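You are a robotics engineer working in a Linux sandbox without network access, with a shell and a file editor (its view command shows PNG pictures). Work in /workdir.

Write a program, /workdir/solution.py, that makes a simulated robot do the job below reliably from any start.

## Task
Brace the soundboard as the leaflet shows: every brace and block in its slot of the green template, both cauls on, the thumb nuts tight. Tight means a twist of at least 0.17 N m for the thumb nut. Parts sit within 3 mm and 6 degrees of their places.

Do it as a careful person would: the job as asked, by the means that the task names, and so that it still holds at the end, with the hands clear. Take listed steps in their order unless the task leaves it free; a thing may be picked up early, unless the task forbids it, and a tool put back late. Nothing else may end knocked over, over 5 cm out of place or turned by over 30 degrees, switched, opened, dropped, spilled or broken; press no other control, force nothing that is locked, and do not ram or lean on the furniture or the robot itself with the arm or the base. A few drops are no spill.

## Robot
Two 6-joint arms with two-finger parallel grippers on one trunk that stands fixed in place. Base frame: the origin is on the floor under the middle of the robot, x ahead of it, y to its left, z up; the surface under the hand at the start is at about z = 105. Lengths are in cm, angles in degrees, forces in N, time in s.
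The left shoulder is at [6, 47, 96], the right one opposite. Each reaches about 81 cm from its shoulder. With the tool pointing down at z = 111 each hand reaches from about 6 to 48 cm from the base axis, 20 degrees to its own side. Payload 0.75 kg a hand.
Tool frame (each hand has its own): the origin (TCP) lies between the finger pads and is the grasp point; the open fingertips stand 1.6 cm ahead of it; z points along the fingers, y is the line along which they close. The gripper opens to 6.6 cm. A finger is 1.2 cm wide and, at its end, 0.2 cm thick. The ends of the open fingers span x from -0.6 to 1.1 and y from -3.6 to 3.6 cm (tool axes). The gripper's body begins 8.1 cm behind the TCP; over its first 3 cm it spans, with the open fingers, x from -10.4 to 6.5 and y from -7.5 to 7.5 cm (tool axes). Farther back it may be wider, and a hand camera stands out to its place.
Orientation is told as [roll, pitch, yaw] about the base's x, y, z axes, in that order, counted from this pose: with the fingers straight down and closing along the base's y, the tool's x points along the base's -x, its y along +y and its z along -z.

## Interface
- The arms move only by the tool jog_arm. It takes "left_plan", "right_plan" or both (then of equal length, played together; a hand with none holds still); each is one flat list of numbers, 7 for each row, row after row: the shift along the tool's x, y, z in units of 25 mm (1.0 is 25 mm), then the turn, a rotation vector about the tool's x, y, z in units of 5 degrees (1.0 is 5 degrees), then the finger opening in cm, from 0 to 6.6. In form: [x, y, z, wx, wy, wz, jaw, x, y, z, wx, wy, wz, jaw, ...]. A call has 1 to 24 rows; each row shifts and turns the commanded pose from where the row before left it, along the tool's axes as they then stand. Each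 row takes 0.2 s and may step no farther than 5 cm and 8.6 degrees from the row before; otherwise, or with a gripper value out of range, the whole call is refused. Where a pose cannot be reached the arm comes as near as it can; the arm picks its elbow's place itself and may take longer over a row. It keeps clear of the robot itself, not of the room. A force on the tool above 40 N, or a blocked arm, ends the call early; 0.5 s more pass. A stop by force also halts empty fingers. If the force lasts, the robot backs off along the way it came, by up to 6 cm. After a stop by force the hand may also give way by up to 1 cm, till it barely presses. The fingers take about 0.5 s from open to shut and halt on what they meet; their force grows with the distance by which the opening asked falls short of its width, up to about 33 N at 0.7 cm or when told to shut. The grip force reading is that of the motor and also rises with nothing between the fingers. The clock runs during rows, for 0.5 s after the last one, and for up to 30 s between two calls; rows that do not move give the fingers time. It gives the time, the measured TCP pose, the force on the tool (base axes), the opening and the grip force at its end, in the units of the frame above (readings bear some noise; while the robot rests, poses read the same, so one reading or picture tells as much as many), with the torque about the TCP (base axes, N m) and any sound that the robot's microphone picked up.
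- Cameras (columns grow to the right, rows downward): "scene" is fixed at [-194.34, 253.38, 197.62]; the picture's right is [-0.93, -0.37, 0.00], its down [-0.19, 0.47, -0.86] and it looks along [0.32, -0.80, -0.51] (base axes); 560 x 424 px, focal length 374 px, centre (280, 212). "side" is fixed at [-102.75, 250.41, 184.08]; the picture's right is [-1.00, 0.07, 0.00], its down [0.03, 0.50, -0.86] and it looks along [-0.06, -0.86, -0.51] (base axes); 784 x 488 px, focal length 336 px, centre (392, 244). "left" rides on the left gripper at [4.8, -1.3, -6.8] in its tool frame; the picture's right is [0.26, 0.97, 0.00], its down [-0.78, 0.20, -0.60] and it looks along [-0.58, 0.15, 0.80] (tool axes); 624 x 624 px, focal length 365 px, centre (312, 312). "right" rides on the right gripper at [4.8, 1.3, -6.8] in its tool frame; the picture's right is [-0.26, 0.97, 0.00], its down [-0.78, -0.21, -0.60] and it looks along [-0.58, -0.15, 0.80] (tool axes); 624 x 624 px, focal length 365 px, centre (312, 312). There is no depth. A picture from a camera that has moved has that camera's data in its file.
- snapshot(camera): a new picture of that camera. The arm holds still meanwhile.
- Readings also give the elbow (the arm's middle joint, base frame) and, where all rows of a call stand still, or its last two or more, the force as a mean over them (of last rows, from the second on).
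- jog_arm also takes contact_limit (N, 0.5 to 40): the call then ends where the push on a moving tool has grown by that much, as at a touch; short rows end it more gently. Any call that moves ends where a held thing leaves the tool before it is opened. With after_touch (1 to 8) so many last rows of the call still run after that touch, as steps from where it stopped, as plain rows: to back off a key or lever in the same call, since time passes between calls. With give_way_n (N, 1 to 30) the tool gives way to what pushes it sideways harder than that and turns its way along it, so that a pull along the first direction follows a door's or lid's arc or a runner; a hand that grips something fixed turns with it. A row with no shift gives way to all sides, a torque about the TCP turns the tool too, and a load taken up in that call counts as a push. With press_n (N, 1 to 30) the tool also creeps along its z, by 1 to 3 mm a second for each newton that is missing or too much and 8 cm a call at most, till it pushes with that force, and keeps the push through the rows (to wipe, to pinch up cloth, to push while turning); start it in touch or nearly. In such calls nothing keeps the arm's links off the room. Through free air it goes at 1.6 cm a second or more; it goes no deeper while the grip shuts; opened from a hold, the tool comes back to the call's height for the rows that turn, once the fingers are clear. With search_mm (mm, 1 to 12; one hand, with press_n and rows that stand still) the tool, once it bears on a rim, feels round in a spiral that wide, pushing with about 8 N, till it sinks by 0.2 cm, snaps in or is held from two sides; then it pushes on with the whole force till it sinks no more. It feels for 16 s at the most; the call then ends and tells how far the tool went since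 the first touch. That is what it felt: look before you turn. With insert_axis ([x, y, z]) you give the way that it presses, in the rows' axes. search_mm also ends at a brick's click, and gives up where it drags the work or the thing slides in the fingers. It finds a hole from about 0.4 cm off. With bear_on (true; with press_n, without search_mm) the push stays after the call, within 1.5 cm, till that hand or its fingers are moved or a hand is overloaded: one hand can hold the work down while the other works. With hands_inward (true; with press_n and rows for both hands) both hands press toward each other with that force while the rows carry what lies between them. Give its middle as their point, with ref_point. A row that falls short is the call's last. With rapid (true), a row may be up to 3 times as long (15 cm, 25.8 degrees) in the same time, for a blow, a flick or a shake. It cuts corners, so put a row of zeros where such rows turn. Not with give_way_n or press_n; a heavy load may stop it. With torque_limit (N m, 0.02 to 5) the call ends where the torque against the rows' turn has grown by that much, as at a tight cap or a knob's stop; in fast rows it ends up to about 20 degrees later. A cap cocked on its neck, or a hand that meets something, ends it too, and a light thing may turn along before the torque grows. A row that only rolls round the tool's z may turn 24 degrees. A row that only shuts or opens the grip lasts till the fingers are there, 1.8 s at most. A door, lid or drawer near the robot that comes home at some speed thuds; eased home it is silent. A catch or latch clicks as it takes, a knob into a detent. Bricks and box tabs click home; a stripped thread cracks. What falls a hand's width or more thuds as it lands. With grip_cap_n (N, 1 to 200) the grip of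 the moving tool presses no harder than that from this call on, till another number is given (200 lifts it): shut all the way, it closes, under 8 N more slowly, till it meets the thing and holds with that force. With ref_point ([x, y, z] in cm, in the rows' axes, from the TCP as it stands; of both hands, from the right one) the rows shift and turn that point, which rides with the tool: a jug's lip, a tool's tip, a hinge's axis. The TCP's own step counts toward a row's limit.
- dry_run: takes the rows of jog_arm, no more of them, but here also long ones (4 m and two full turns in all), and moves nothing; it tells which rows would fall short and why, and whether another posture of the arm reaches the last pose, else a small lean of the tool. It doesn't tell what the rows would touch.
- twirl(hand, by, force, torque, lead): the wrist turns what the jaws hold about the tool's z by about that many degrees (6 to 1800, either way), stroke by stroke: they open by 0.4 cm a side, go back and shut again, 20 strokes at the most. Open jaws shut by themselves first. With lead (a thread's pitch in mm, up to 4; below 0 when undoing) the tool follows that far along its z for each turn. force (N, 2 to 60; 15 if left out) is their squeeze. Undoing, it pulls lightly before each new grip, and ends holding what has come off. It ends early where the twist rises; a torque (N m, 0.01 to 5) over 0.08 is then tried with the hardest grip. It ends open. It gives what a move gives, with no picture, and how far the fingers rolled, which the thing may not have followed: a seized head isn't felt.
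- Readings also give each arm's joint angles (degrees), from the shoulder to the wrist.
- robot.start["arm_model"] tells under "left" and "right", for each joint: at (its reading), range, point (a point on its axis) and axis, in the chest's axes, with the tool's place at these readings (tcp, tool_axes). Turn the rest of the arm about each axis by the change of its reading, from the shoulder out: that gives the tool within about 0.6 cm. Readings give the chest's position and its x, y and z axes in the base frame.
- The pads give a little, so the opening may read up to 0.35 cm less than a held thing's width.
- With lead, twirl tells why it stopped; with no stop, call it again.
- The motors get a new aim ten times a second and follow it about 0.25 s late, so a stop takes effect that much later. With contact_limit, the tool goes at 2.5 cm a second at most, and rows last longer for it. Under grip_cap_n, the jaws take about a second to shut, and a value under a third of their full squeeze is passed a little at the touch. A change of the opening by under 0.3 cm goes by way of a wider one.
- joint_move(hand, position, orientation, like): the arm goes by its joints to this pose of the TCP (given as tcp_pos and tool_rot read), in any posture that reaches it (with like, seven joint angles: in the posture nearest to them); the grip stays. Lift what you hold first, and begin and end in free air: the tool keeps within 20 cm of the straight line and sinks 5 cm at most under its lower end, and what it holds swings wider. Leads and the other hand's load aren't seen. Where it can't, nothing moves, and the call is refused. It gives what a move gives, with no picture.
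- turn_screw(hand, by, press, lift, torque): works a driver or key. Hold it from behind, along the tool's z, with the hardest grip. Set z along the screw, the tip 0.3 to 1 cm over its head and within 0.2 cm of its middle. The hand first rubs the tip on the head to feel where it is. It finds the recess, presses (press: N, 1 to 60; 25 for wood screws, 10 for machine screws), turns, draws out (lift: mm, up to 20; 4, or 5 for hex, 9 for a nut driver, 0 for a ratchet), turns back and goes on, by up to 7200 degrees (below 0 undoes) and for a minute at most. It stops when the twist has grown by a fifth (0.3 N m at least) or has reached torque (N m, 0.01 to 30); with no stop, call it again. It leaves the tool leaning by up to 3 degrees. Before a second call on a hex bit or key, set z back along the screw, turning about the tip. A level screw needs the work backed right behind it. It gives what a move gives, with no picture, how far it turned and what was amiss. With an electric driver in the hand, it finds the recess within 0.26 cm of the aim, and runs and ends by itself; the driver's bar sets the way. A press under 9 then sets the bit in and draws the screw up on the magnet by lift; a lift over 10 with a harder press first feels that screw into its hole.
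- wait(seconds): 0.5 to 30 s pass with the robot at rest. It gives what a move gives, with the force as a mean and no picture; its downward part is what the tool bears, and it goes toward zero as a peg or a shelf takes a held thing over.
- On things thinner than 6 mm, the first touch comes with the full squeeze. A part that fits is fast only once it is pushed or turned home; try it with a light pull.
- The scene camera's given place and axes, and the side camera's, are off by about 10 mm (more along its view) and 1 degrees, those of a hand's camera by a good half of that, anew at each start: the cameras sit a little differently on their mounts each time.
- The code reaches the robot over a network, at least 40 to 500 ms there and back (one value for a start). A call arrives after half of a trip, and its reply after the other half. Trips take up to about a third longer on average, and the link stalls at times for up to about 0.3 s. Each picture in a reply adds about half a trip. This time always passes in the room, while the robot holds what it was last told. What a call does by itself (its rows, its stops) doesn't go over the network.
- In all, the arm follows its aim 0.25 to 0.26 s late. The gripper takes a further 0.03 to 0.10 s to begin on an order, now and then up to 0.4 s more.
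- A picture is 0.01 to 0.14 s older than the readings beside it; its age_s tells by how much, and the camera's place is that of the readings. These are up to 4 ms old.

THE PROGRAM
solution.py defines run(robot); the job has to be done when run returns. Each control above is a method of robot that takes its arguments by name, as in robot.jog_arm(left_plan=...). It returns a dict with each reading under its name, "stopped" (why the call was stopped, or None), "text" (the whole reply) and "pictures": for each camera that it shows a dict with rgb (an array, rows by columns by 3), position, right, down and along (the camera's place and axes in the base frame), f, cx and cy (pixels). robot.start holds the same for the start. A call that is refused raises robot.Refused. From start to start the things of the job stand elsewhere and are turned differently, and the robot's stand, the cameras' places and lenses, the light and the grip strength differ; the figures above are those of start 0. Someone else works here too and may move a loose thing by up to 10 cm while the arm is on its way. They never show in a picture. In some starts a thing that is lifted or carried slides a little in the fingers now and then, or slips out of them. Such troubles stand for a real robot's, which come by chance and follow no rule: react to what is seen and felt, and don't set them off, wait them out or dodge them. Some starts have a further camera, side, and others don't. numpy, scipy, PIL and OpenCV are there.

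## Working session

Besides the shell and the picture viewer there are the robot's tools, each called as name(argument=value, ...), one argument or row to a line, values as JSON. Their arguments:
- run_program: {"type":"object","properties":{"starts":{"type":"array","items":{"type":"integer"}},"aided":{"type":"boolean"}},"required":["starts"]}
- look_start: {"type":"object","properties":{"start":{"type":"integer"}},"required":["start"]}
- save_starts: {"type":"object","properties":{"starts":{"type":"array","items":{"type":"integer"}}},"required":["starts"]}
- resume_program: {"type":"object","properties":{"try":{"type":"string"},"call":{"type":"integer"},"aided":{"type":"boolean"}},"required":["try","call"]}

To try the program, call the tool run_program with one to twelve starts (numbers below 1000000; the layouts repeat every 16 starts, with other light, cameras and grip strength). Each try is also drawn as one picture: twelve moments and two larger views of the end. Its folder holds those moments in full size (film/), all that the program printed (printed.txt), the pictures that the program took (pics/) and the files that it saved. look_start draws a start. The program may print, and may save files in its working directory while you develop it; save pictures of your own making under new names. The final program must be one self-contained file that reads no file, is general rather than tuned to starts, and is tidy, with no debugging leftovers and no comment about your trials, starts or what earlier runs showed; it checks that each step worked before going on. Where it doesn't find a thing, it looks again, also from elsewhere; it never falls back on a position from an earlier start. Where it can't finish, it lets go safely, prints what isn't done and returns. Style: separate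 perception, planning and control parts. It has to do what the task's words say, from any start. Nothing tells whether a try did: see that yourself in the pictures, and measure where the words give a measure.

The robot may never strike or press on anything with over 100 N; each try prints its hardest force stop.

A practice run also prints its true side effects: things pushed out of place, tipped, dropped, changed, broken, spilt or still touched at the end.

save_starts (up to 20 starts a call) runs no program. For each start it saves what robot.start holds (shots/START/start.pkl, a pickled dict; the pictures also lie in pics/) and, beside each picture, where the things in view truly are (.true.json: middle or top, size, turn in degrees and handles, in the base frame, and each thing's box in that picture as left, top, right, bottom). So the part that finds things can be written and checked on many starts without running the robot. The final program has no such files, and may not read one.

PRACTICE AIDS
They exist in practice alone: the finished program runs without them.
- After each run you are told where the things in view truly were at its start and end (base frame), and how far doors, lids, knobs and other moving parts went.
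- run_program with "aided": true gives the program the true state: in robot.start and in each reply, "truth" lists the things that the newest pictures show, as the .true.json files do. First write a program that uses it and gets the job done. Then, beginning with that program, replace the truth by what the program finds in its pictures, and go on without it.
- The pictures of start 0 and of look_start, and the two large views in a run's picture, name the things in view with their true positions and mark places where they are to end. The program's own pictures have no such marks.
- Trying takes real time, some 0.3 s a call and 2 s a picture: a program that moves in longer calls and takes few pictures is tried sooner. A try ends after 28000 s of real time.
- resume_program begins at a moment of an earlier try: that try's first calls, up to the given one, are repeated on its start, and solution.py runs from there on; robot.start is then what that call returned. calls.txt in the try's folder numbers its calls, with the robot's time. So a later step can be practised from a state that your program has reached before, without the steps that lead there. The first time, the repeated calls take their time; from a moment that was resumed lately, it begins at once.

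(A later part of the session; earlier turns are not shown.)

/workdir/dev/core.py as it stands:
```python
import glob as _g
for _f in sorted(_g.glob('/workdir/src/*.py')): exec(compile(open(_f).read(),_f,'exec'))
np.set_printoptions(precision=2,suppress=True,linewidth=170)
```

View /workdir/tmp/a.png

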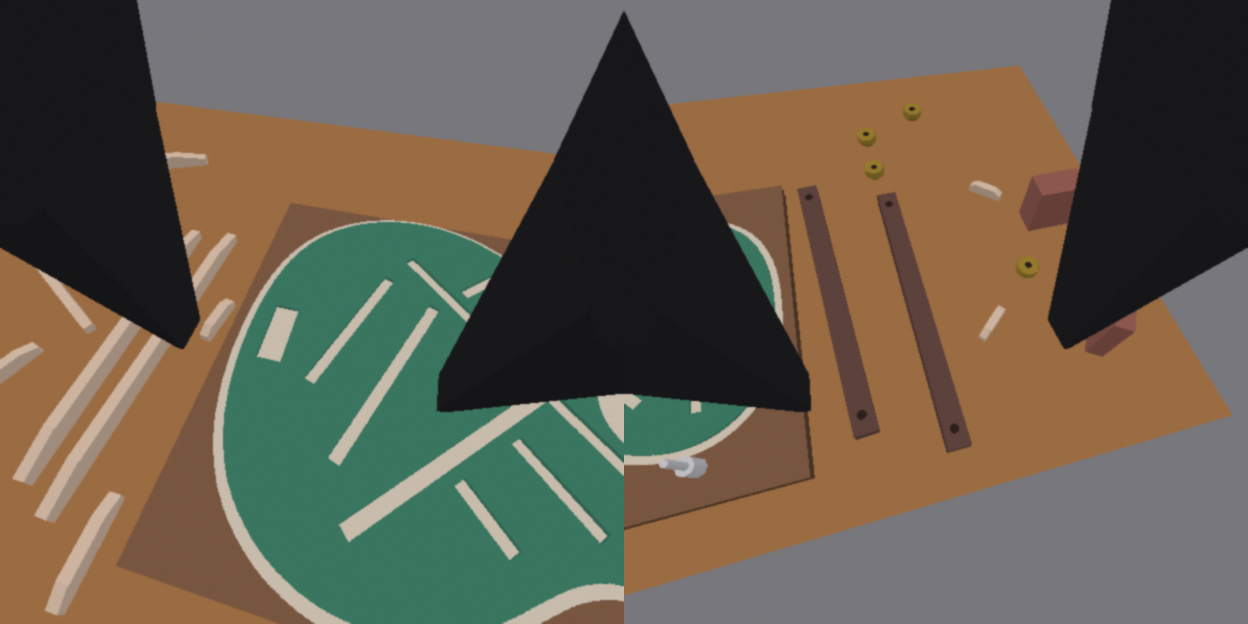

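```bash
cd /workdir && ls && wc -l src/*.py dev/*.py && cat solution.py
```

```text
dev
pics
runs
shots
solution.py
src
start0
tmp
   340 src/a_geometry.py
   364 src/b_vision.py
   294 src/c_parts.py
   217 src/d_scene.py
   385 src/e_planning.py
   155 src/f_control.py
   183 src/g_rig.py
   263 src/h_hands.py
   177 src/i_job.py
    16 dev/_e.py
   117 dev/ba0.py
     3 dev/core.py
    22 dev/e1.py
    12 dev/e2.py
     7 dev/ed.py
    13 dev/err0.py
    37 dev/err1.py
    43 dev/explib.py
    56 dev/fing0.py
    20 dev/geo1.py
    57 dev/geo2.py
    31 dev/kin.py
    25 dev/layouts.py
    23 dev/lint.py
    28 dev/logs.py
   153 dev/mock.py
    12 dev/mont.py
    52 dev/off.py
     9 dev/ortho.py
    13 dev/plt.py
    25 dev/rv.py
    10 dev/seats.py
    37 dev/t_cal.py
    10 dev/t_dbg.py
    13 dev/t_env.py
    14 dev/t_fm.py
    20 dev/t_goal.py
    18 dev/t_hand.py
    21 dev/t_k.py
     5 dev/t_lag.py
     7 dev/t_log.py
     9 dev/t_miss.py
     9 dev/t_nut.py
    26 dev/t_plan.py
     4 dev/t_prof.py
    22 dev/t_shape.py
    10 dev/t_smoke.py
    24 dev/t_spot.py
    27 dev/t_stiff.py
     6 dev/t_str.py
    11 dev/t_tip.py
    12 dev/t_z.py
   101 dev/x.py
  3568 total
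import sys; sys.path.insert(0,'/workdir/dev')
exec(open('/workdir/dev/core.py').read()); exec(open('/workdir/dev/x.py').read())
def run(robot):
    r=Log(robot); rig=Job(r); guard(rig,7,1700)
    try: rig.brace()
    except (Setback,Abort) as e: say('FATAL',e); dump(rig,'fail')
    print('end',clock(rig),len([p for p in rig.scene.parts if p.placed]),sum(p.tight for p in rig.scene.parts))
```

```bash
cd /workdir && cat src/a_*.py src/b_*.py
```

```text
"""Braces a guitar soundboard with two arms.

The program has five parts: geometry (shapes and kinematics), perception (what the hand cameras
show), planning (grasps and paths), control (moving the arms) and the job itself.
Lengths are in cm and angles in degrees. Poses are 4 x 4 matrices in the base frame.
"""
import itertools
from dataclasses import dataclass

import cv2
import numpy as np
from scipy.interpolate import CubicSpline
from scipy.ndimage import map_coordinates
from scipy.spatial import ConvexHull
from scipy.spatial.transform import Rotation

# ======================================================================================
# Geometry: poses, solids, the board, the parts and the arms
# ======================================================================================

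SIDES = ("left", "right")
SIGN = {"left": 1, "right": -1}
UP = np.array([0.0, 0.0, 1.0])


def other(side):
    return "right" if side == "left" else "left"


def wrap(angle, period=360.0):
    return (angle + period / 2) % period - period / 2


def unit(v):
    return v / np.maximum(np.linalg.norm(v, axis=-1, keepdims=True), 1e-12)


def rot(axis, angle):
    """Rotation matrices about a coordinate axis, for one angle or an array of them."""
    a = np.radians(angle)
    i, j = (axis + 1) % 3, (axis + 2) % 3
    m = np.zeros(np.shape(a) + (3, 3))
    m[..., axis, axis] = 1
    m[..., i, i] = m[..., j, j] = np.cos(a)
    m[..., j, i] = np.sin(a)
    m[..., i, j] = -np.sin(a)
    return m


def turn(vector):
    return Rotation.from_rotvec(vector, degrees=True).as_matrix()


def turn_vector(matrix):
    return Rotation.from_matrix(matrix).as_rotvec(degrees=True)


def pose(position=(0, 0, 0), rotation=np.eye(3)):
    t = np.zeros(np.broadcast_shapes(np.shape(position)[:-1], np.shape(rotation)[:-2]) + (4, 4))
    t[..., :3, :3], t[..., :3, 3], t[..., 3, 3] = rotation, position, 1
    return t


def flat_pose(x, y, z, yaw):
    return pose((x, y, z), rot(2, yaw))


def inverse(t):
    r = np.swapaxes(t[..., :3, :3], -1, -2)
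    return pose(-(r @ t[..., :3, 3:])[..., 0], r)


def carry(t, points):
    return np.asarray(points) @ t[:3, :3].T + t[:3, 3]


def carry_all(poses, points):
    return points @ np.swapaxes(poses[..., :3, :3], -1, -2) + poses[..., None, :3, 3]


def shifted(t, shift):
    """The pose moved along the base's axes."""
    return pose(t[..., :3, 3] + shift, t[..., :3, :3])


def nudged(t, step):
    """The pose shifted by step[:3] and turned by step[3:], in its own axes."""
    return t @ pose(step[..., :3], turn(step[..., 3:]))


def difference(a, b):
    """The step that nudges pose a onto pose b."""
    d = inverse(a) @ b
    return np.concatenate([d[..., :3, 3], turn_vector(d[..., :3, :3])], axis=-1)


def blend(a, b, share):
    share = np.asarray(share, float)[..., None]
    return nudged(a, share * difference(a, b))


def yaw_of(t):
    return np.degrees(np.arctan2(t[1, 0], t[0, 0]))


def tilt_of(t):
    return np.degrees(np.arccos(np.clip(t[2, 2], -1, 1)))


def laid_flat(t, height):
    return flat_pose(*t[:2, 3], height, yaw_of(t))


class Solid:
    """A convex body, given by its corners."""

    def __init__(self, corners, planes=None):
        self.corners = np.asarray(corners, float)
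        self.planes = np.unique(ConvexHull(self.corners).equations.round(6), axis=0) if planes is None else planes

    def moved(self, t):
        normals = self.planes[:, :3] @ t[:3, :3].T
        return Solid(carry(t, self.corners), np.c_[normals, self.planes[:, 3] - normals @ t[:3, 3]])

    def clearance(self, points):
        """A lower bound of each point's distance; negative inside."""
        return (points @ self.planes[:, :3].T + self.planes[:, 3]).max(axis=-1)

    def hides(self, eye, points, margin=0.0):
        """Which points lie behind the body, as seen from the eye."""
        start = self.planes[:, :3] @ eye + self.planes[:, 3] - margin
        rate = (points - eye) @ self.planes[:, :3].T
        rate[np.abs(rate) < 1e-9] = 1e-9
        at = -start / rate
        enter = np.where(rate < 0, at, 0).max(axis=-1)
        leave = np.where(rate > 0, at, 1).min(axis=-1)
        return np.maximum(enter, 0) < np.minimum(leave, 1)


def box(x, y, z):
    return Solid(list(itertools.product(x, y, z)))


def cylinder(radius, bottom, top, centre=(0, 0), facets=24):
    a = np.linspace(0, 2 * np.pi, facets, endpoint=False)
    return Solid([(centre[0] + radius * np.cos(b), centre[1] + radius * np.sin(b), z) for b in a for z in (bottom, top)])


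def skin(solid, spacing):
    """Points spread over a convex body's surface."""
    points = [solid.corners]
    for a, b, c in solid.corners[ConvexHull(solid.corners).simplices]:
        n = int(np.ceil(max(np.linalg.norm(a - b), np.linalg.norm(a - c), np.linalg.norm(b - c)) / spacing * 2))
        points.append([(i * a + j * b + (n - i - j) * c) / n for i in range(n + 1) for j in range(n + 1 - i)])
    points = np.vstack(points)
    return points[np.unique(np.round(points / spacing), axis=0, return_index=True)[1]]


# --- The arms ---------------------------------------------------------------------------

TOOL_DOWN = np.diag([-1.0, 1.0, -1.0])
FLANGE = np.array([[0.0, 0, 1], [0, 1, 0], [-1, 0, 0]])
UPPER_ARM = np.array([6.0, 0.0, 30.0])
FOREARM, HAND = 30.0, 20.0
JOINT_LOW = np.array([-175.0, -104, 13, -175, -105, -175])
JOINT_HIGH = np.array([175.0, 70, 178, 175, 126, 175])
PAD_X, TIP_Z = 0.315, 1.6


def shoulder(side):
    return np.array([6.0, 47.0 * SIGN[side], 96.0])


def arm_chain(side, q):
    """Elbow, wrist and tool pose for joint angles q (..., 6)."""
    s = SIGN[side]
    upper = rot(2, -s * q[..., 0]) @ rot(1, q[..., 1])
    elbow = shoulder(side) + upper @ UPPER_ARM
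    fore = upper @ rot(1, q[..., 2] - 90)
    wrist = elbow + FOREARM * fore[..., 0]
    hand = fore @ rot(0, -s * q[..., 3]) @ rot(1, q[..., 4]) @ rot(0, -s * q[..., 5])
    return elbow, wrist, pose(wrist + HAND * hand[..., 0], hand @ FLANGE)


def forward(side, q):
    return arm_chain(side, q)[2]


def backward(side, t):
    """Joint angles for tool poses, and how much farther the wrist could still reach."""
    s = SIGN[side]
    wrist = t[..., :3, 3] - HAND * t[..., :3, 2] - shoulder(side)
    upper, crook = np.linalg.norm(UPPER_ARM), np.arctan2(UPPER_ARM[0], UPPER_ARM[2])
    distance = np.linalg.norm(wrist, axis=-1)
    bend = np.arccos(np.clip((distance ** 2 - upper ** 2 - FOREARM ** 2) / (2 * upper * FOREARM), -1, 1))
    lean = (np.arctan2(np.hypot(wrist[..., 0], wrist[..., 1]), wrist[..., 2])
            - np.arctan2(FOREARM * np.sin(bend), upper + FOREARM * np.cos(bend)))
    heading = np.arctan2(wrist[..., 1], wrist[..., 0])
    fore = rot(2, np.degrees(heading)) @ rot(1, np.degrees(lean + bend) - 90)
    m = np.swapaxes(fore, -1, -2) @ t[..., :3, :3] @ FLANGE.T
    q = [-s * heading, lean - crook, bend + crook, -s * np.arctan2(m[..., 1, 0], -m[..., 2, 0]),
         np.arccos(np.clip(m[..., 0, 0], -1, 1)), -s * np.arctan2(m[..., 0, 1], m[..., 0, 2])]
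    return np.degrees(np.stack(q, axis=-1)), upper + FOREARM - distance


def jacobian(side, q):
    """How the tool moves (shift, turn; its own axes) for one degree of each joint."""
    return difference(forward(side, q), forward(side, q + 0.01 * np.eye(6))).T / 0.01


def tool_pose(position, yaw=0.0, lean=0.0, roll=0.0):
    """Fingers down, then leaning outward along the yaw direction."""
    return pose(position, rot(2, yaw) @ rot(1, -np.asarray(lean)) @ rot(0, roll) @ TOOL_DOWN)


def camera_mount(side):
    s = SIGN[side]
    axes = np.array([[0.2568 * s, 0.9665, 0], [-0.7749, 0.2060 * s, -0.5975], [-0.5776, 0.1532 * s, 0.8019]])
    return pose((4.775, -1.275 * s, -6.76), Rotation.from_matrix(axes.T).as_matrix())


FINGER_WEDGE = Solid([(0.805, 0, 1.6), (-0.175, 0, 1.6), (0.805, 0.177, 1.6), (-0.175, 0.177, 1.6),
                      (1.45, 0.5, -3.4), (-1.93, 0.5, -3.4), (1.83, 2.38, -3.4), (-1.93, 2.38, -3.4)])
FINGER_ROOT = Solid([(x, y, z) for y in (0.5, 3.0) for x, z in
                     ((1.8, -3.3), (3.0, -4.2), (3.6, -5.5), (3.6, -8.2), (-3.2, -8.2), (-1.95, -3.3))])


def finger_solids(gap, shape=FINGER_WEDGE):
    """Both fingers in the tool's axes."""
    return [shape.moved(pose((0, s * gap / 2, 0), np.diag([1.0, s, 1.0]))) for s in (1, -1)]


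# --- The board and the parts ---------------------------------------------------------------

TABLE_Z, BOARD_Z, FLOOR_Z, TEMPLATE_Z = 80.0, 82.0, 82.35, 82.7
SLOT_DEPTH = TEMPLATE_Z - FLOOR_Z
COLLAR_Z, STUD_TOP_Z = 83.92, 86.5
STUDS = [(-13.8, -2.0), (13.8, -2.0), (-13.8, -14.2), (13.8, -14.2)]
SOUND_HOLE = (0.0, -9.0, 3.58)
OUTLINE_RADII = [20.28, 20.32, 20.40, 20.53, 20.68, 20.79, 20.81, 20.71, 20.45, 20.08, 19.57, 18.96, 18.23,
                 17.41, 16.53, 15.59, 14.63, 13.66, 12.80, 12.12, 11.65, 11.42, 11.41, 11.66, 12.27, 13.47,
                 15.29, 17.15, 18.65, 19.77, 20.57, 21.08, 21.33, 21.42, 21.40, 21.34, 21.30]
SLOT_PLAY = (0.16, 0.10)


@dataclass(eq=False)
class Kind:
    """A kind of part. Its own frame lies in the middle of its foot, x along its length, towards its notch."""
    name: str
    family: str
    size: tuple
    count: int = 1
    notch: float = 0.0

    def __post_init__(self):
        length, width, height = self.size
        self.profile = [(-length / 2, height), (length / 2, height)]
        if self.family == "brace":
            flat = length / 2 - min(3.5, 0.22 * length)
            self.profile = [(-length / 2, 0.6 * height), (-flat, height), (flat, height), (length / 2, 0.6 * height)]
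        section = self.profile + [(length / 2, 0), (-length / 2, 0)]
        self.solid = Solid([(x, y, z) for y in (-width / 2, width / 2) for x, z in section])
        if self.family == "nut":
            self.solid = Solid(np.vstack([cylinder(*c).corners for c in ((0.7, 0, height), (1.22, 0.55, 1.3), (1.15, 1, height))]))


LOWER_CROSS = Kind("lower cross brace", "brace", (27.5, 0.9, 1.6), notch=3.25)
UPPER_CROSS = Kind("upper cross brace", "brace", (25.5, 0.9, 1.6), notch=2.25)
SHOULDER_BAR = Kind("shoulder bar", "brace", (18.5, 0.9, 1.6))
LONG_TONE_BAR = Kind("long tone bar", "brace", (15.0, 0.8, 1.3))
SHORT_TONE_BAR = Kind("short tone bar", "brace", (12.0, 0.8, 1.3))
FINGER_BRACE = Kind("finger brace", "brace", (6.2, 0.8, 1.3), 2)
SHORT_BRACE = Kind("short brace", "brace", (4.2, 0.8, 1.3), 4)
NECK_BLOCK = Kind("neck block", "block", (5.5, 3.0, 6.0))
TAIL_BLOCK = Kind("tail block", "block", (5.0, 1.8, 6.5))
CAUL = Kind("caul", "caul", (31.0, 2.2, 1.4), 2)
NUT = Kind("thumb nut", "nut", (2.5, 2.5, 1.4), 4)
KINDS = [LOWER_CROSS, UPPER_CROSS, SHOULDER_BAR, LONG_TONE_BAR, SHORT_TONE_BAR, FINGER_BRACE, SHORT_BRACE,
         NECK_BLOCK, TAIL_BLOCK, CAUL, NUT]
PART_SKIN = {kind: skin(kind.solid, 1.0) for kind in KINDS}

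# The slots in the board's frame: kind, x, y and direction.
SLOTS = [(LOWER_CROSS, -2.298, 0.298, -45), (UPPER_CROSS, 1.591, -0.409, -135),
         (LONG_TONE_BAR, -1.39, 8.795, -21), (SHORT_TONE_BAR, 2.205, 12.29, -21), (SHOULDER_BAR, 0, -14.2, 0),
         (FINGER_BRACE, 6.364, -2, -45), (FINGER_BRACE, -6.364, -2, 45),
         (SHORT_BRACE, 9.19, 2.243, -45), (SHORT_BRACE, -9.19, 2.243, 45),
         (SHORT_BRACE, 5, -11, 90), (SHORT_BRACE, -5, -11, 90),
         (NECK_BLOCK, 0, -18.3, 0), (TAIL_BLOCK, 0, 17.9, 0)]

# Every place that takes a part, in the leaflet's order: the slots, then the cauls, then the nuts.
PLACES = ([(kind, flat_pose(x, y, FLOOR_Z, yaw)) for kind, x, y, yaw in SLOTS]
          + [(CAUL, flat_pose(0, y, COLLAR_Z, 0)) for _, y in STUDS[::2]]
          + [(NUT, flat_pose(x, y, COLLAR_Z + CAUL.size[2], 0)) for x, y in STUDS])


def template_outline(step=1.5):
    """Points on the template's outer edge, and their outward normals."""
    radius = CubicSpline(np.linspace(0, 180, len(OUTLINE_RADII)), OUTLINE_RADII, bc_type="clamped")

    def at(a):
        return np.c_[np.sin(np.radians(a)), np.cos(np.radians(a))] * radius(np.abs(a))[:, None]

    a = np.arange(-180 + step / 2, 180, step)
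    along = unit(at(a + 0.01) - at(a - 0.01))
    return at(a), np.c_[-along[:, 1], along[:, 0]]


def template_edges():
    """Points on every edge of the template, normals that point into the green, and slot numbers."""
    points, normals = template_outline()
    points, normals, owner = [points], [-normals], [np.full(len(points), -1)]
    for number, (kind, x, y, yaw) in enumerate(SLOTS):
        play = SLOT_PLAY[::-1] if kind.family == "block" else SLOT_PLAY
        half = (np.array(kind.size[:2]) + play) / 2
        for axis, s in itertools.product((0, 1), (1, -1)):
            span = half[1 - axis] - 0.25
            local = np.zeros((max(3, int(span / 0.2)), 2))
            local[:, axis], local[:, 1 - axis] = s * half[axis], np.linspace(-span, span, len(local))
            world = local @ rot(2, yaw)[:2, :2].T + (x, y)
            world = world[np.linalg.norm(world - (0, -2), axis=1) > 1.2]
            points.append(world)
            normals.append(np.tile(s * rot(2, yaw)[:2, axis], (len(world), 1)))
            owner.append(np.full(len(world), number))
    return np.vstack(points), np.vstack(normals), np.concatenate(owner)


def on_green(points):
    """Which points, given in the board's frame, lie over the template and not over one of its openings."""
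    flat = points[..., :2]
    bearing = np.degrees(np.abs(np.arctan2(flat[..., 0], flat[..., 1])))
    green = np.linalg.norm(flat, axis=-1) < np.interp(bearing, np.linspace(0, 180, len(OUTLINE_RADII)), OUTLINE_RADII)
    green &= np.linalg.norm(flat - SOUND_HOLE[:2], axis=-1) > SOUND_HOLE[2]
    for kind, x, y, yaw in SLOTS:
        green &= (np.abs((flat - (x, y)) @ rot(2, yaw)[:2, :2]) > np.array(kind.size[:2]) / 2 + 0.08).any(axis=-1)
    return green


STUD_SOLIDS = [s for c in STUDS for s in (cylinder(0.75, BOARD_Z, COLLAR_Z, c, 8), cylinder(0.3, COLLAR_Z, STUD_TOP_Z, c, 8))]
BOARD_HALF, FOOT_X, FOOT_Y = 16.8, 13.6, 19.5
BOARD_SOLID = box((-BOARD_HALF, BOARD_HALF), (-23.0, 22.0), (TABLE_Z, BOARD_Z))


# ======================================================================================
# Perception: fitting known shapes to the edges in a picture
# ======================================================================================

class View:
    """One picture of a hand camera, with the arm's state when it was taken."""

    def __init__(self, side, picture, joints, gap):
        self.side, self.joints, self.gap = side, joints, gap
        self.rgb = np.asarray(picture["rgb"])
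        self.colours = self.rgb.astype(np.float32)
        self.focal = picture["f"]
        self.centre = np.array([picture["cx"], picture["cy"]])
        self.size = np.array(self.rgb.shape[1::-1])
        self.camera = self.tool = self.near_finger = None
        self.fingers = []

    def locate(self, camera, mount):
        self.camera, self.tool = camera, camera @ inverse(mount)
        self.fingers = [s.moved(self.tool) for shape in (FINGER_WEDGE, FINGER_ROOT) for s in finger_solids(self.gap, shape)]
< truncated lines 363-399 >
..., axis=0)
        return cv2.resize(hidden.reshape(rows.shape).astype(np.uint8), tuple(self.size), interpolation=cv2.INTER_NEAREST) > 0

    def channels(self, blur=0.0):
        return cv2.split(cv2.GaussianBlur(self.colours, (0, 0), blur) if blur else self.colours)

    def silhouette(self, solid):
        mask = np.zeros(self.rgb.shape[:2], np.uint8)
        corners = np.round((np.clip(self.project(solid.corners), -3000, 3000) - 0.5) * 8).astype(np.int32)
        return cv2.fillConvexPoly(mask, cv2.convexHull(corners), 1, shift=3) > 0

    def green(self):
        r, g, b = self.channels(1.0)
        return (g > 1.2 * r + 4) & (g > 0.92 * b)


def sample(image, pixels):
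    if image.ndim == 3:
        return np.stack([sample(image[..., c], pixels) for c in range(3)], axis=-1)
    return map_coordinates(image, [pixels[..., 1] - 0.5, pixels[..., 0] - 0.5], order=1, mode="nearest")


def find_steps(image, pixels, normals, reach):
    """Along each normal, where the image falls (or its colour changes) most steeply, and by how much per pixel."""
    offsets = np.arange(-np.ceil(reach) - 1.5, np.ceil(reach) + 1.51, 0.5)
    profile = sample(image, pixels[:, None] + normals[:, None] * offsets[:, None])
    fall = profile[:, :-2] - profile[:, 2:]
    fall = (fall[:, :-2] + 2 * fall[:, 1:-1] + fall[:, 2:]) / 4
    fall = np.linalg.norm(fall, axis=2) if image.ndim == 3 else fall
    offsets = offsets[2:-2]
    best = (fall * (1 - 0.3 * (offsets / (reach + 1)) ** 2))[:, 1:-1].argmax(axis=1) + 1
    a, b, c = (fall[np.arange(len(best)), best + k] for k in (-1, 0, 1))
    found = offsets[best] + 0.25 * np.clip((a - c) / np.minimum(a - 2 * b + c, -1e-6), -1, 1)
    return pixels + normals * found[:, None], np.where((b >= a) & (b >= c), b, 0)


def outline_points(view, corners, spacing, camera=None, wanted=None):
    """Points on the outline of a convex body as the camera sees it, with outward normals in the picture."""
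    pixels = view.project(corners, camera)
    ring = cv2.convexHull(pixels.astype(np.float32), returnPoints=False)[:, 0]
    points, normals = [np.zeros((0, 3))], [np.zeros((0, 2))]
    for i, j in zip(ring, np.roll(ring, -1)):
        edge = pixels[j] - pixels[i]
        length = np.linalg.norm(edge)
        if length < 2 or (wanted and not wanted(i, j)):
            continue
        normal = np.array([edge[1], -edge[0]]) / length
        normal *= np.sign(normal @ (pixels[i] - pixels[ring].mean(axis=0)))
        count = int(np.clip(max(length / spacing, min(3, length / 3)), 1, 80))
        inset = min(0.5, 2.0 / length)
        share = inset + (1 - 2 * inset) * (np.arange(count) + 0.5) / count
        points.append(corners[i] + share[:, None] * (corners[j] - corners[i]))
        normals.append(np.tile(normal, (count, 1)))
    return np.vstack(points), np.vstack(normals)


def robust_fit(misfit, start, scale, prior=None, rounds=4):
    """Least squares that shrugs off outliers. The prior is an information matrix about zero.

    Gives the values, the information that the data hold about them, and the final misfits.
    """
    x = np.array(start, float)
    prior = 1e-6 * np.eye(len(x)) if prior is None else prior
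    for _ in range(rounds):
        r = misfit(x)
        slope = np.array([misfit(x + 1e-3 * e) - r for e in np.eye(len(x))]).T / 1e-3
        weight = 1 / (1 + (r / scale) ** 2) / scale ** 2
        information = slope.T @ (slope * weight[:, None])
        x -= np.linalg.solve(information + prior, slope.T @ (r * weight) + prior @ x)
    return x, information, misfit(x)


def prior_of(*spreads):
    return np.diag(1.0 / np.square(np.hstack(spreads)))


TEMPLATE_EDGES = template_edges()
MAP_SCALE, MAP_HALF = 10, 45


def outline_distance_map():
    """Distance to the template's outer edge on a grid in the board's frame; negative inside."""
    inside = np.zeros((2 * MAP_HALF * MAP_SCALE,) * 2, np.uint8)
    cv2.fillPoly(inside, [np.round((template_outline()[0] + MAP_HALF) * MAP_SCALE - 0.5).astype(np.int32)], 1)
    return (cv2.distanceTransform(1 - inside, cv2.DIST_L2, 5) - cv2.distanceTransform(inside, cv2.DIST_L2, 5)) / MAP_SCALE


OUTLINE_DISTANCE = outline_distance_map()


def green_patches(view):
    """The large green areas of a picture, with their slots closed, and where the fingers are."""
    r, g, b = view.channels(1.0)
    green = view.green()
    dark = cv2.morphologyEx(((np.maximum(r, b) < 80) & ~green).astype(np.uint8), cv2.MORPH_OPEN, np.ones((11, 11)))
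    fingers = cv2.dilate(dark & view.finger_mask(1.2), np.ones((15, 15))) > 0
    solid = cv2.morphologyEx((green & ~fingers).astype(np.uint8), cv2.MORPH_OPEN, np.ones((5, 5)))
    count, labels, stats, _ = cv2.connectedComponentsWithStats(solid)
    areas = stats[1:, cv2.CC_STAT_AREA]
    large = np.isin(labels, 1 + np.flatnonzero(areas > max(1500, 0.1 * areas.max(initial=0))))
    return cv2.morphologyEx(large.astype(np.uint8), cv2.MORPH_CLOSE, np.ones((15, 15))), fingers


def spot_board(view):
    """A rough pose of the board from the green in one picture, or None."""
    patches, fingers = green_patches(view)
    rows, columns = np.mgrid[8:view.size[1]:16, 8:view.size[0]:16].reshape(2, -1)
    ground = view.on_plane(np.c_[columns, rows], TEMPLATE_Z)[:, :2]
    usable = ~fingers[rows, columns] & (np.linalg.norm(ground - (55, 0), axis=1) < 50)
    ground, green = ground[usable], patches[rows, columns][usable] > 0
    if green.sum() < 40:
        return None
    best, steps = (-np.inf, None), np.arange(-14, 14.1, 2.0)
    places = ground[green].mean(axis=0) + np.array(list(itertools.product(steps, steps)))
    for yaw in range(-180, 180, 10):
        local = (ground - places[:, None]) @ rot(2, yaw)[:2, :2]
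        depth = np.clip(sample(OUTLINE_DISTANCE, (local + MAP_HALF) * MAP_SCALE), -2, 2)
        score = (depth * np.where(green, -1, 1)).mean(axis=1)
        if score.max() > best[0]:
            best = score.max(), flat_pose(*places[score.argmax()], 0, yaw)
    return best[1]


def align_outline(view, camera, prior):
    """Brings the camera (in the board's frame) near its true pose by the green's outer edge."""
    patches, fingers = green_patches(view)
    contours = cv2.findContours(patches, cv2.RETR_EXTERNAL, cv2.CHAIN_APPROX_NONE)[0]
    if not contours:
        return camera
    pixels = np.vstack(contours)[::4, 0]
    near_finger = cv2.dilate(fingers.astype(np.uint8), np.ones((9, 9)))[pixels[:, 1], pixels[:, 0]] > 0
    pixels = pixels[view.in_frame(pixels, 10) & ~near_finger] + 0.5
    if len(pixels) < 30:
        return camera

    def misfit(step):
        ground = view.on_plane(pixels, TEMPLATE_Z, nudged(camera, step))
        return sample(OUTLINE_DISTANCE, (ground[:, :2] + MAP_HALF) * MAP_SCALE)

    step = np.zeros(6)
    for scale in (2.0, 1.0, 0.5, 0.25):
        step = robust_fit(misfit, step, scale, prior * 10, 5)[0]
    return nudged(camera, step)


@dataclass
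class Sighting:
    """A camera pose measured against the board or against the fingers."""
    side: str
    joints: np.ndarray
    camera: np.ndarray
    covariance: np.ndarray
    on_board: bool


def fit_camera(view, camera, edges, image, reaches, prior, least):
    """Moves a camera pose till known edges lie on the picture's; edges(camera) gives points and normals."""
    step = np.zeros(6)
    for reach in reaches:
        now = nudged(camera, step)
        points, normals = edges(now)
        if len(points) < least:
            return None
        found, strength = find_steps(image, view.project(points, now), normals, reach)
        clear = strength > 5
        if clear.sum() < least:
            return None
        points, normals, found = points[clear], normals[clear], found[clear]
        step, information, left = robust_fit(
            lambda s: ((view.project(points, nudged(camera, s)) - found) * normals).sum(axis=1),
            step, max(0.4, reach / 5), prior, 3)
    if (np.abs(left) < 0.7).sum() < max(least, 0.6 * len(clear)):
        return None
    return nudged(camera, step), np.linalg.inv(information / 8 + 1e-3 * np.eye(6))


def sight_board(view, board, solids, filled, prior, rough=False):
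    """The camera's pose in the board's frame, from the edges of the template."""
    camera = inverse(board) @ view.camera
    mount = inverse(view.tool) @ view.camera
    if rough:
        camera = align_outline(view, camera, prior)
    flat, inward, owner = TEMPLATE_EDGES
    free = ~np.isin(owner, filled)
    flat, inward = flat[free], np.c_[inward[free], np.zeros(free.sum())]
    fingers = [s.moved(inverse(view.camera)) for s in view.fingers]
    solids = [s.moved(inverse(board)) for s in solids] + STUD_SOLIDS

    def edges(now):
        wall_seen = ((now[:2, 3] - flat) * inward[:, :2]).sum(axis=1) < 0
        points = np.c_[flat, np.where(wall_seen, FLOOR_Z, TEMPLATE_Z)]
        pixels = view.project(points, now)
        along = view.project(points + 0.05 * np.cross(UP, inward), now) - pixels
        normals = unit(np.c_[-along[:, 1], along[:, 0]])
        across = ((view.project(points + 0.5 * inward, now) - pixels) * normals).sum(axis=1)
        sight = unit(points - now[:3, 3])
        hidden_width = (TEMPLATE_Z - FLOOR_Z) * np.abs((sight * inward).sum(axis=1) / sight[:, 2])
        use = view.in_frame(pixels, 8) & (np.abs(across) > 2.5) & (hidden_width < 0.6)
        for solid in solids + [s.moved(now) for s in fingers]:
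            use[use] = ~solid.hides(now[:3, 3], points[use], 0.2)
        return points[use], (normals * np.sign(across)[:, None])[use]

    reaches = (14, 9, 6, 4, 2.5, 2) if rough else (7, 4, 2.5, 2)
    fit = fit_camera(view, camera, edges, view.channels()[0], reaches, prior, 40)
    return fit and Sighting(view.side, view.joints, *fit, True)


def sight_fingers(view, mount, rough=False):
    """The camera's pose in the tool's frame, from the outlines of the empty fingers."""
    def edges(now):
        found = [outline_points(view, s.corners, 8, now, lambda i, j: min(i, j) < 4) for s in finger_solids(view.gap)]
        points, normals = (np.vstack(x) for x in zip(*found))
        use = (points[:, 2] > -1.9) & view.in_frame(view.project(points, now), 8)
        return points[use], -normals[use]

    brightness = 60 * np.log(view.rgb.max(axis=2).astype(np.float32) + 25)
    if rough:
        shifts = np.array(list(itertools.product(np.arange(-1.8, 1.81, 0.3), repeat=3)))
        smooth = cv2.GaussianBlur(np.minimum(brightness, 300), (0, 0), 4)
        points, normals = edges(mount)
        pixels = view.project(points - shifts[:, None], mount)
        contrast = sample(smooth, pixels - 8 * normals) - sample(smooth, pixels + 8 * normals)
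        mount = shifted(mount, shifts[np.clip(contrast, -30, 30).mean(axis=1).argmax()])
    reaches = (20, 12, 8, 5, 3, 2) if rough else (5, 3, 2)
    fit = fit_camera(view, mount, edges, brightness, reaches, prior_of([0.8] * 3, [0.5] * 3), 25)
    return fit and Sighting(view.side, view.joints, *fit, False)


class Calibration:
    """Where the hands, their cameras and the board truly are.

    Each arm has six joint offsets, a shift of its base and six errors of its camera's mount.
    """
    SPREAD = np.array([1, 1, 1, 4, 4, 4] + [1.0] * 3 + [0.6] * 6)
    BOARD_NOISE = np.diag(np.square([0.03] * 3 + [0.05] * 3))
    FINGER_NOISE = np.diag(np.square([0.03] * 3 + [0.15, 0.15, 0.08]))

    def __init__(self):
        self.values = np.zeros(33)
        self.covariance = np.diag(np.concatenate([self.SPREAD, self.SPREAD, [10, 10, 15]]) ** 2)
        self.before = self.values, self.covariance
        self.board_guess = np.eye(4)
        self.sightings = []
        self.nominal_mounts = {side: camera_mount(side) for side in SIDES}

    def loosen_board(self, shift, angle, guess=None):
        """The board may have moved by about so much: earlier sightings no longer pin it down."""
        if guess is not None:
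            step = inverse(self.board_guess) @ guess
            self.values = np.r_[self.values[:30], step[:2, 3], yaw_of(step)]
        self.covariance = self.covariance + np.diag(np.r_[np.zeros(30), shift, shift, angle] ** 2)
        self.before, self.sightings = (self.values, self.covariance), []

    def errors(self, side, values=None):
        values = self.values if values is None else values
        return values[:15] if side == "left" else values[15:30]

    def board(self, values=None):
        x, y, yaw = (self.values if values is None else values)[30:]
        return self.board_guess @ flat_pose(x, y, 0, yaw)

    def mount(self, side, values=None):
        return nudged(self.nominal_mounts[side], self.errors(side, values)[9:])

    def tool(self, side, joints, values=None):
        errors = self.errors(side, values)
        return shifted(forward(side, joints + errors[:6]), errors[6:9])

    def camera(self, side, joints, values=None):
        return self.tool(side, joints, values) @ self.mount(side, values)

    def joints_for(self, side, tool):
        """The readings at which the tool truly has this pose, and the reach that is left."""
        errors = self.errors(side)
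        joints, spare = backward(side, shifted(tool, -errors[6:9]))
        return joints - errors[:6], spare

    def camera_prior(self, side, joints):
        """Information about the camera's pose against the board before a new picture is used."""
        def seen(values):
            return inverse(self.board(values)) @ self.camera(side, joints, values)

        slope = difference(seen(self.values), np.array([seen(self.values + 1e-3 * e) for e in np.eye(33)])).T / 1e-3
        return np.linalg.inv(slope @ self.covariance @ slope.T + 25 * self.BOARD_NOISE)

    def add(self, sighting):
        self.sightings.append(sighting)
        groups = []
        for side, on_board in itertools.product(SIDES, (True, False)):
            own = [s for s in self.sightings if s.side == side and s.on_board == on_board]
            if own:
                noise = self.BOARD_NOISE if on_board else self.FINGER_NOISE
                whiten = np.linalg.inv(np.linalg.cholesky(np.array([s.covariance + noise for s in own])))
                groups.append((side, on_board, np.array([s.joints for s in own]), np.array([s.camera for s in own]), whiten))

        def misfit(values):
            parts = []
            for side, on_board, joints, cameras, whiten in groups:
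                model = inverse(self.board(values)) @ self.camera(side, joints, values) if on_board else self.mount(side, values)
                parts.append((whiten @ difference(cameras, model)[..., None]).ravel())
            return np.concatenate(parts)

        centre, prior = self.before[0], np.linalg.inv(self.before[1])
        step = robust_fit(lambda v: misfit(centre + v) / 30, self.values - centre, 1.0, prior / 900, 2)[0]
        step, information, _ = robust_fit(lambda v: misfit(centre + v) / 2.5, step, 1.0, prior / 6.25, 3)
        self.values, self.covariance = centre + step, np.linalg.inv(6.25 * information + prior)
```

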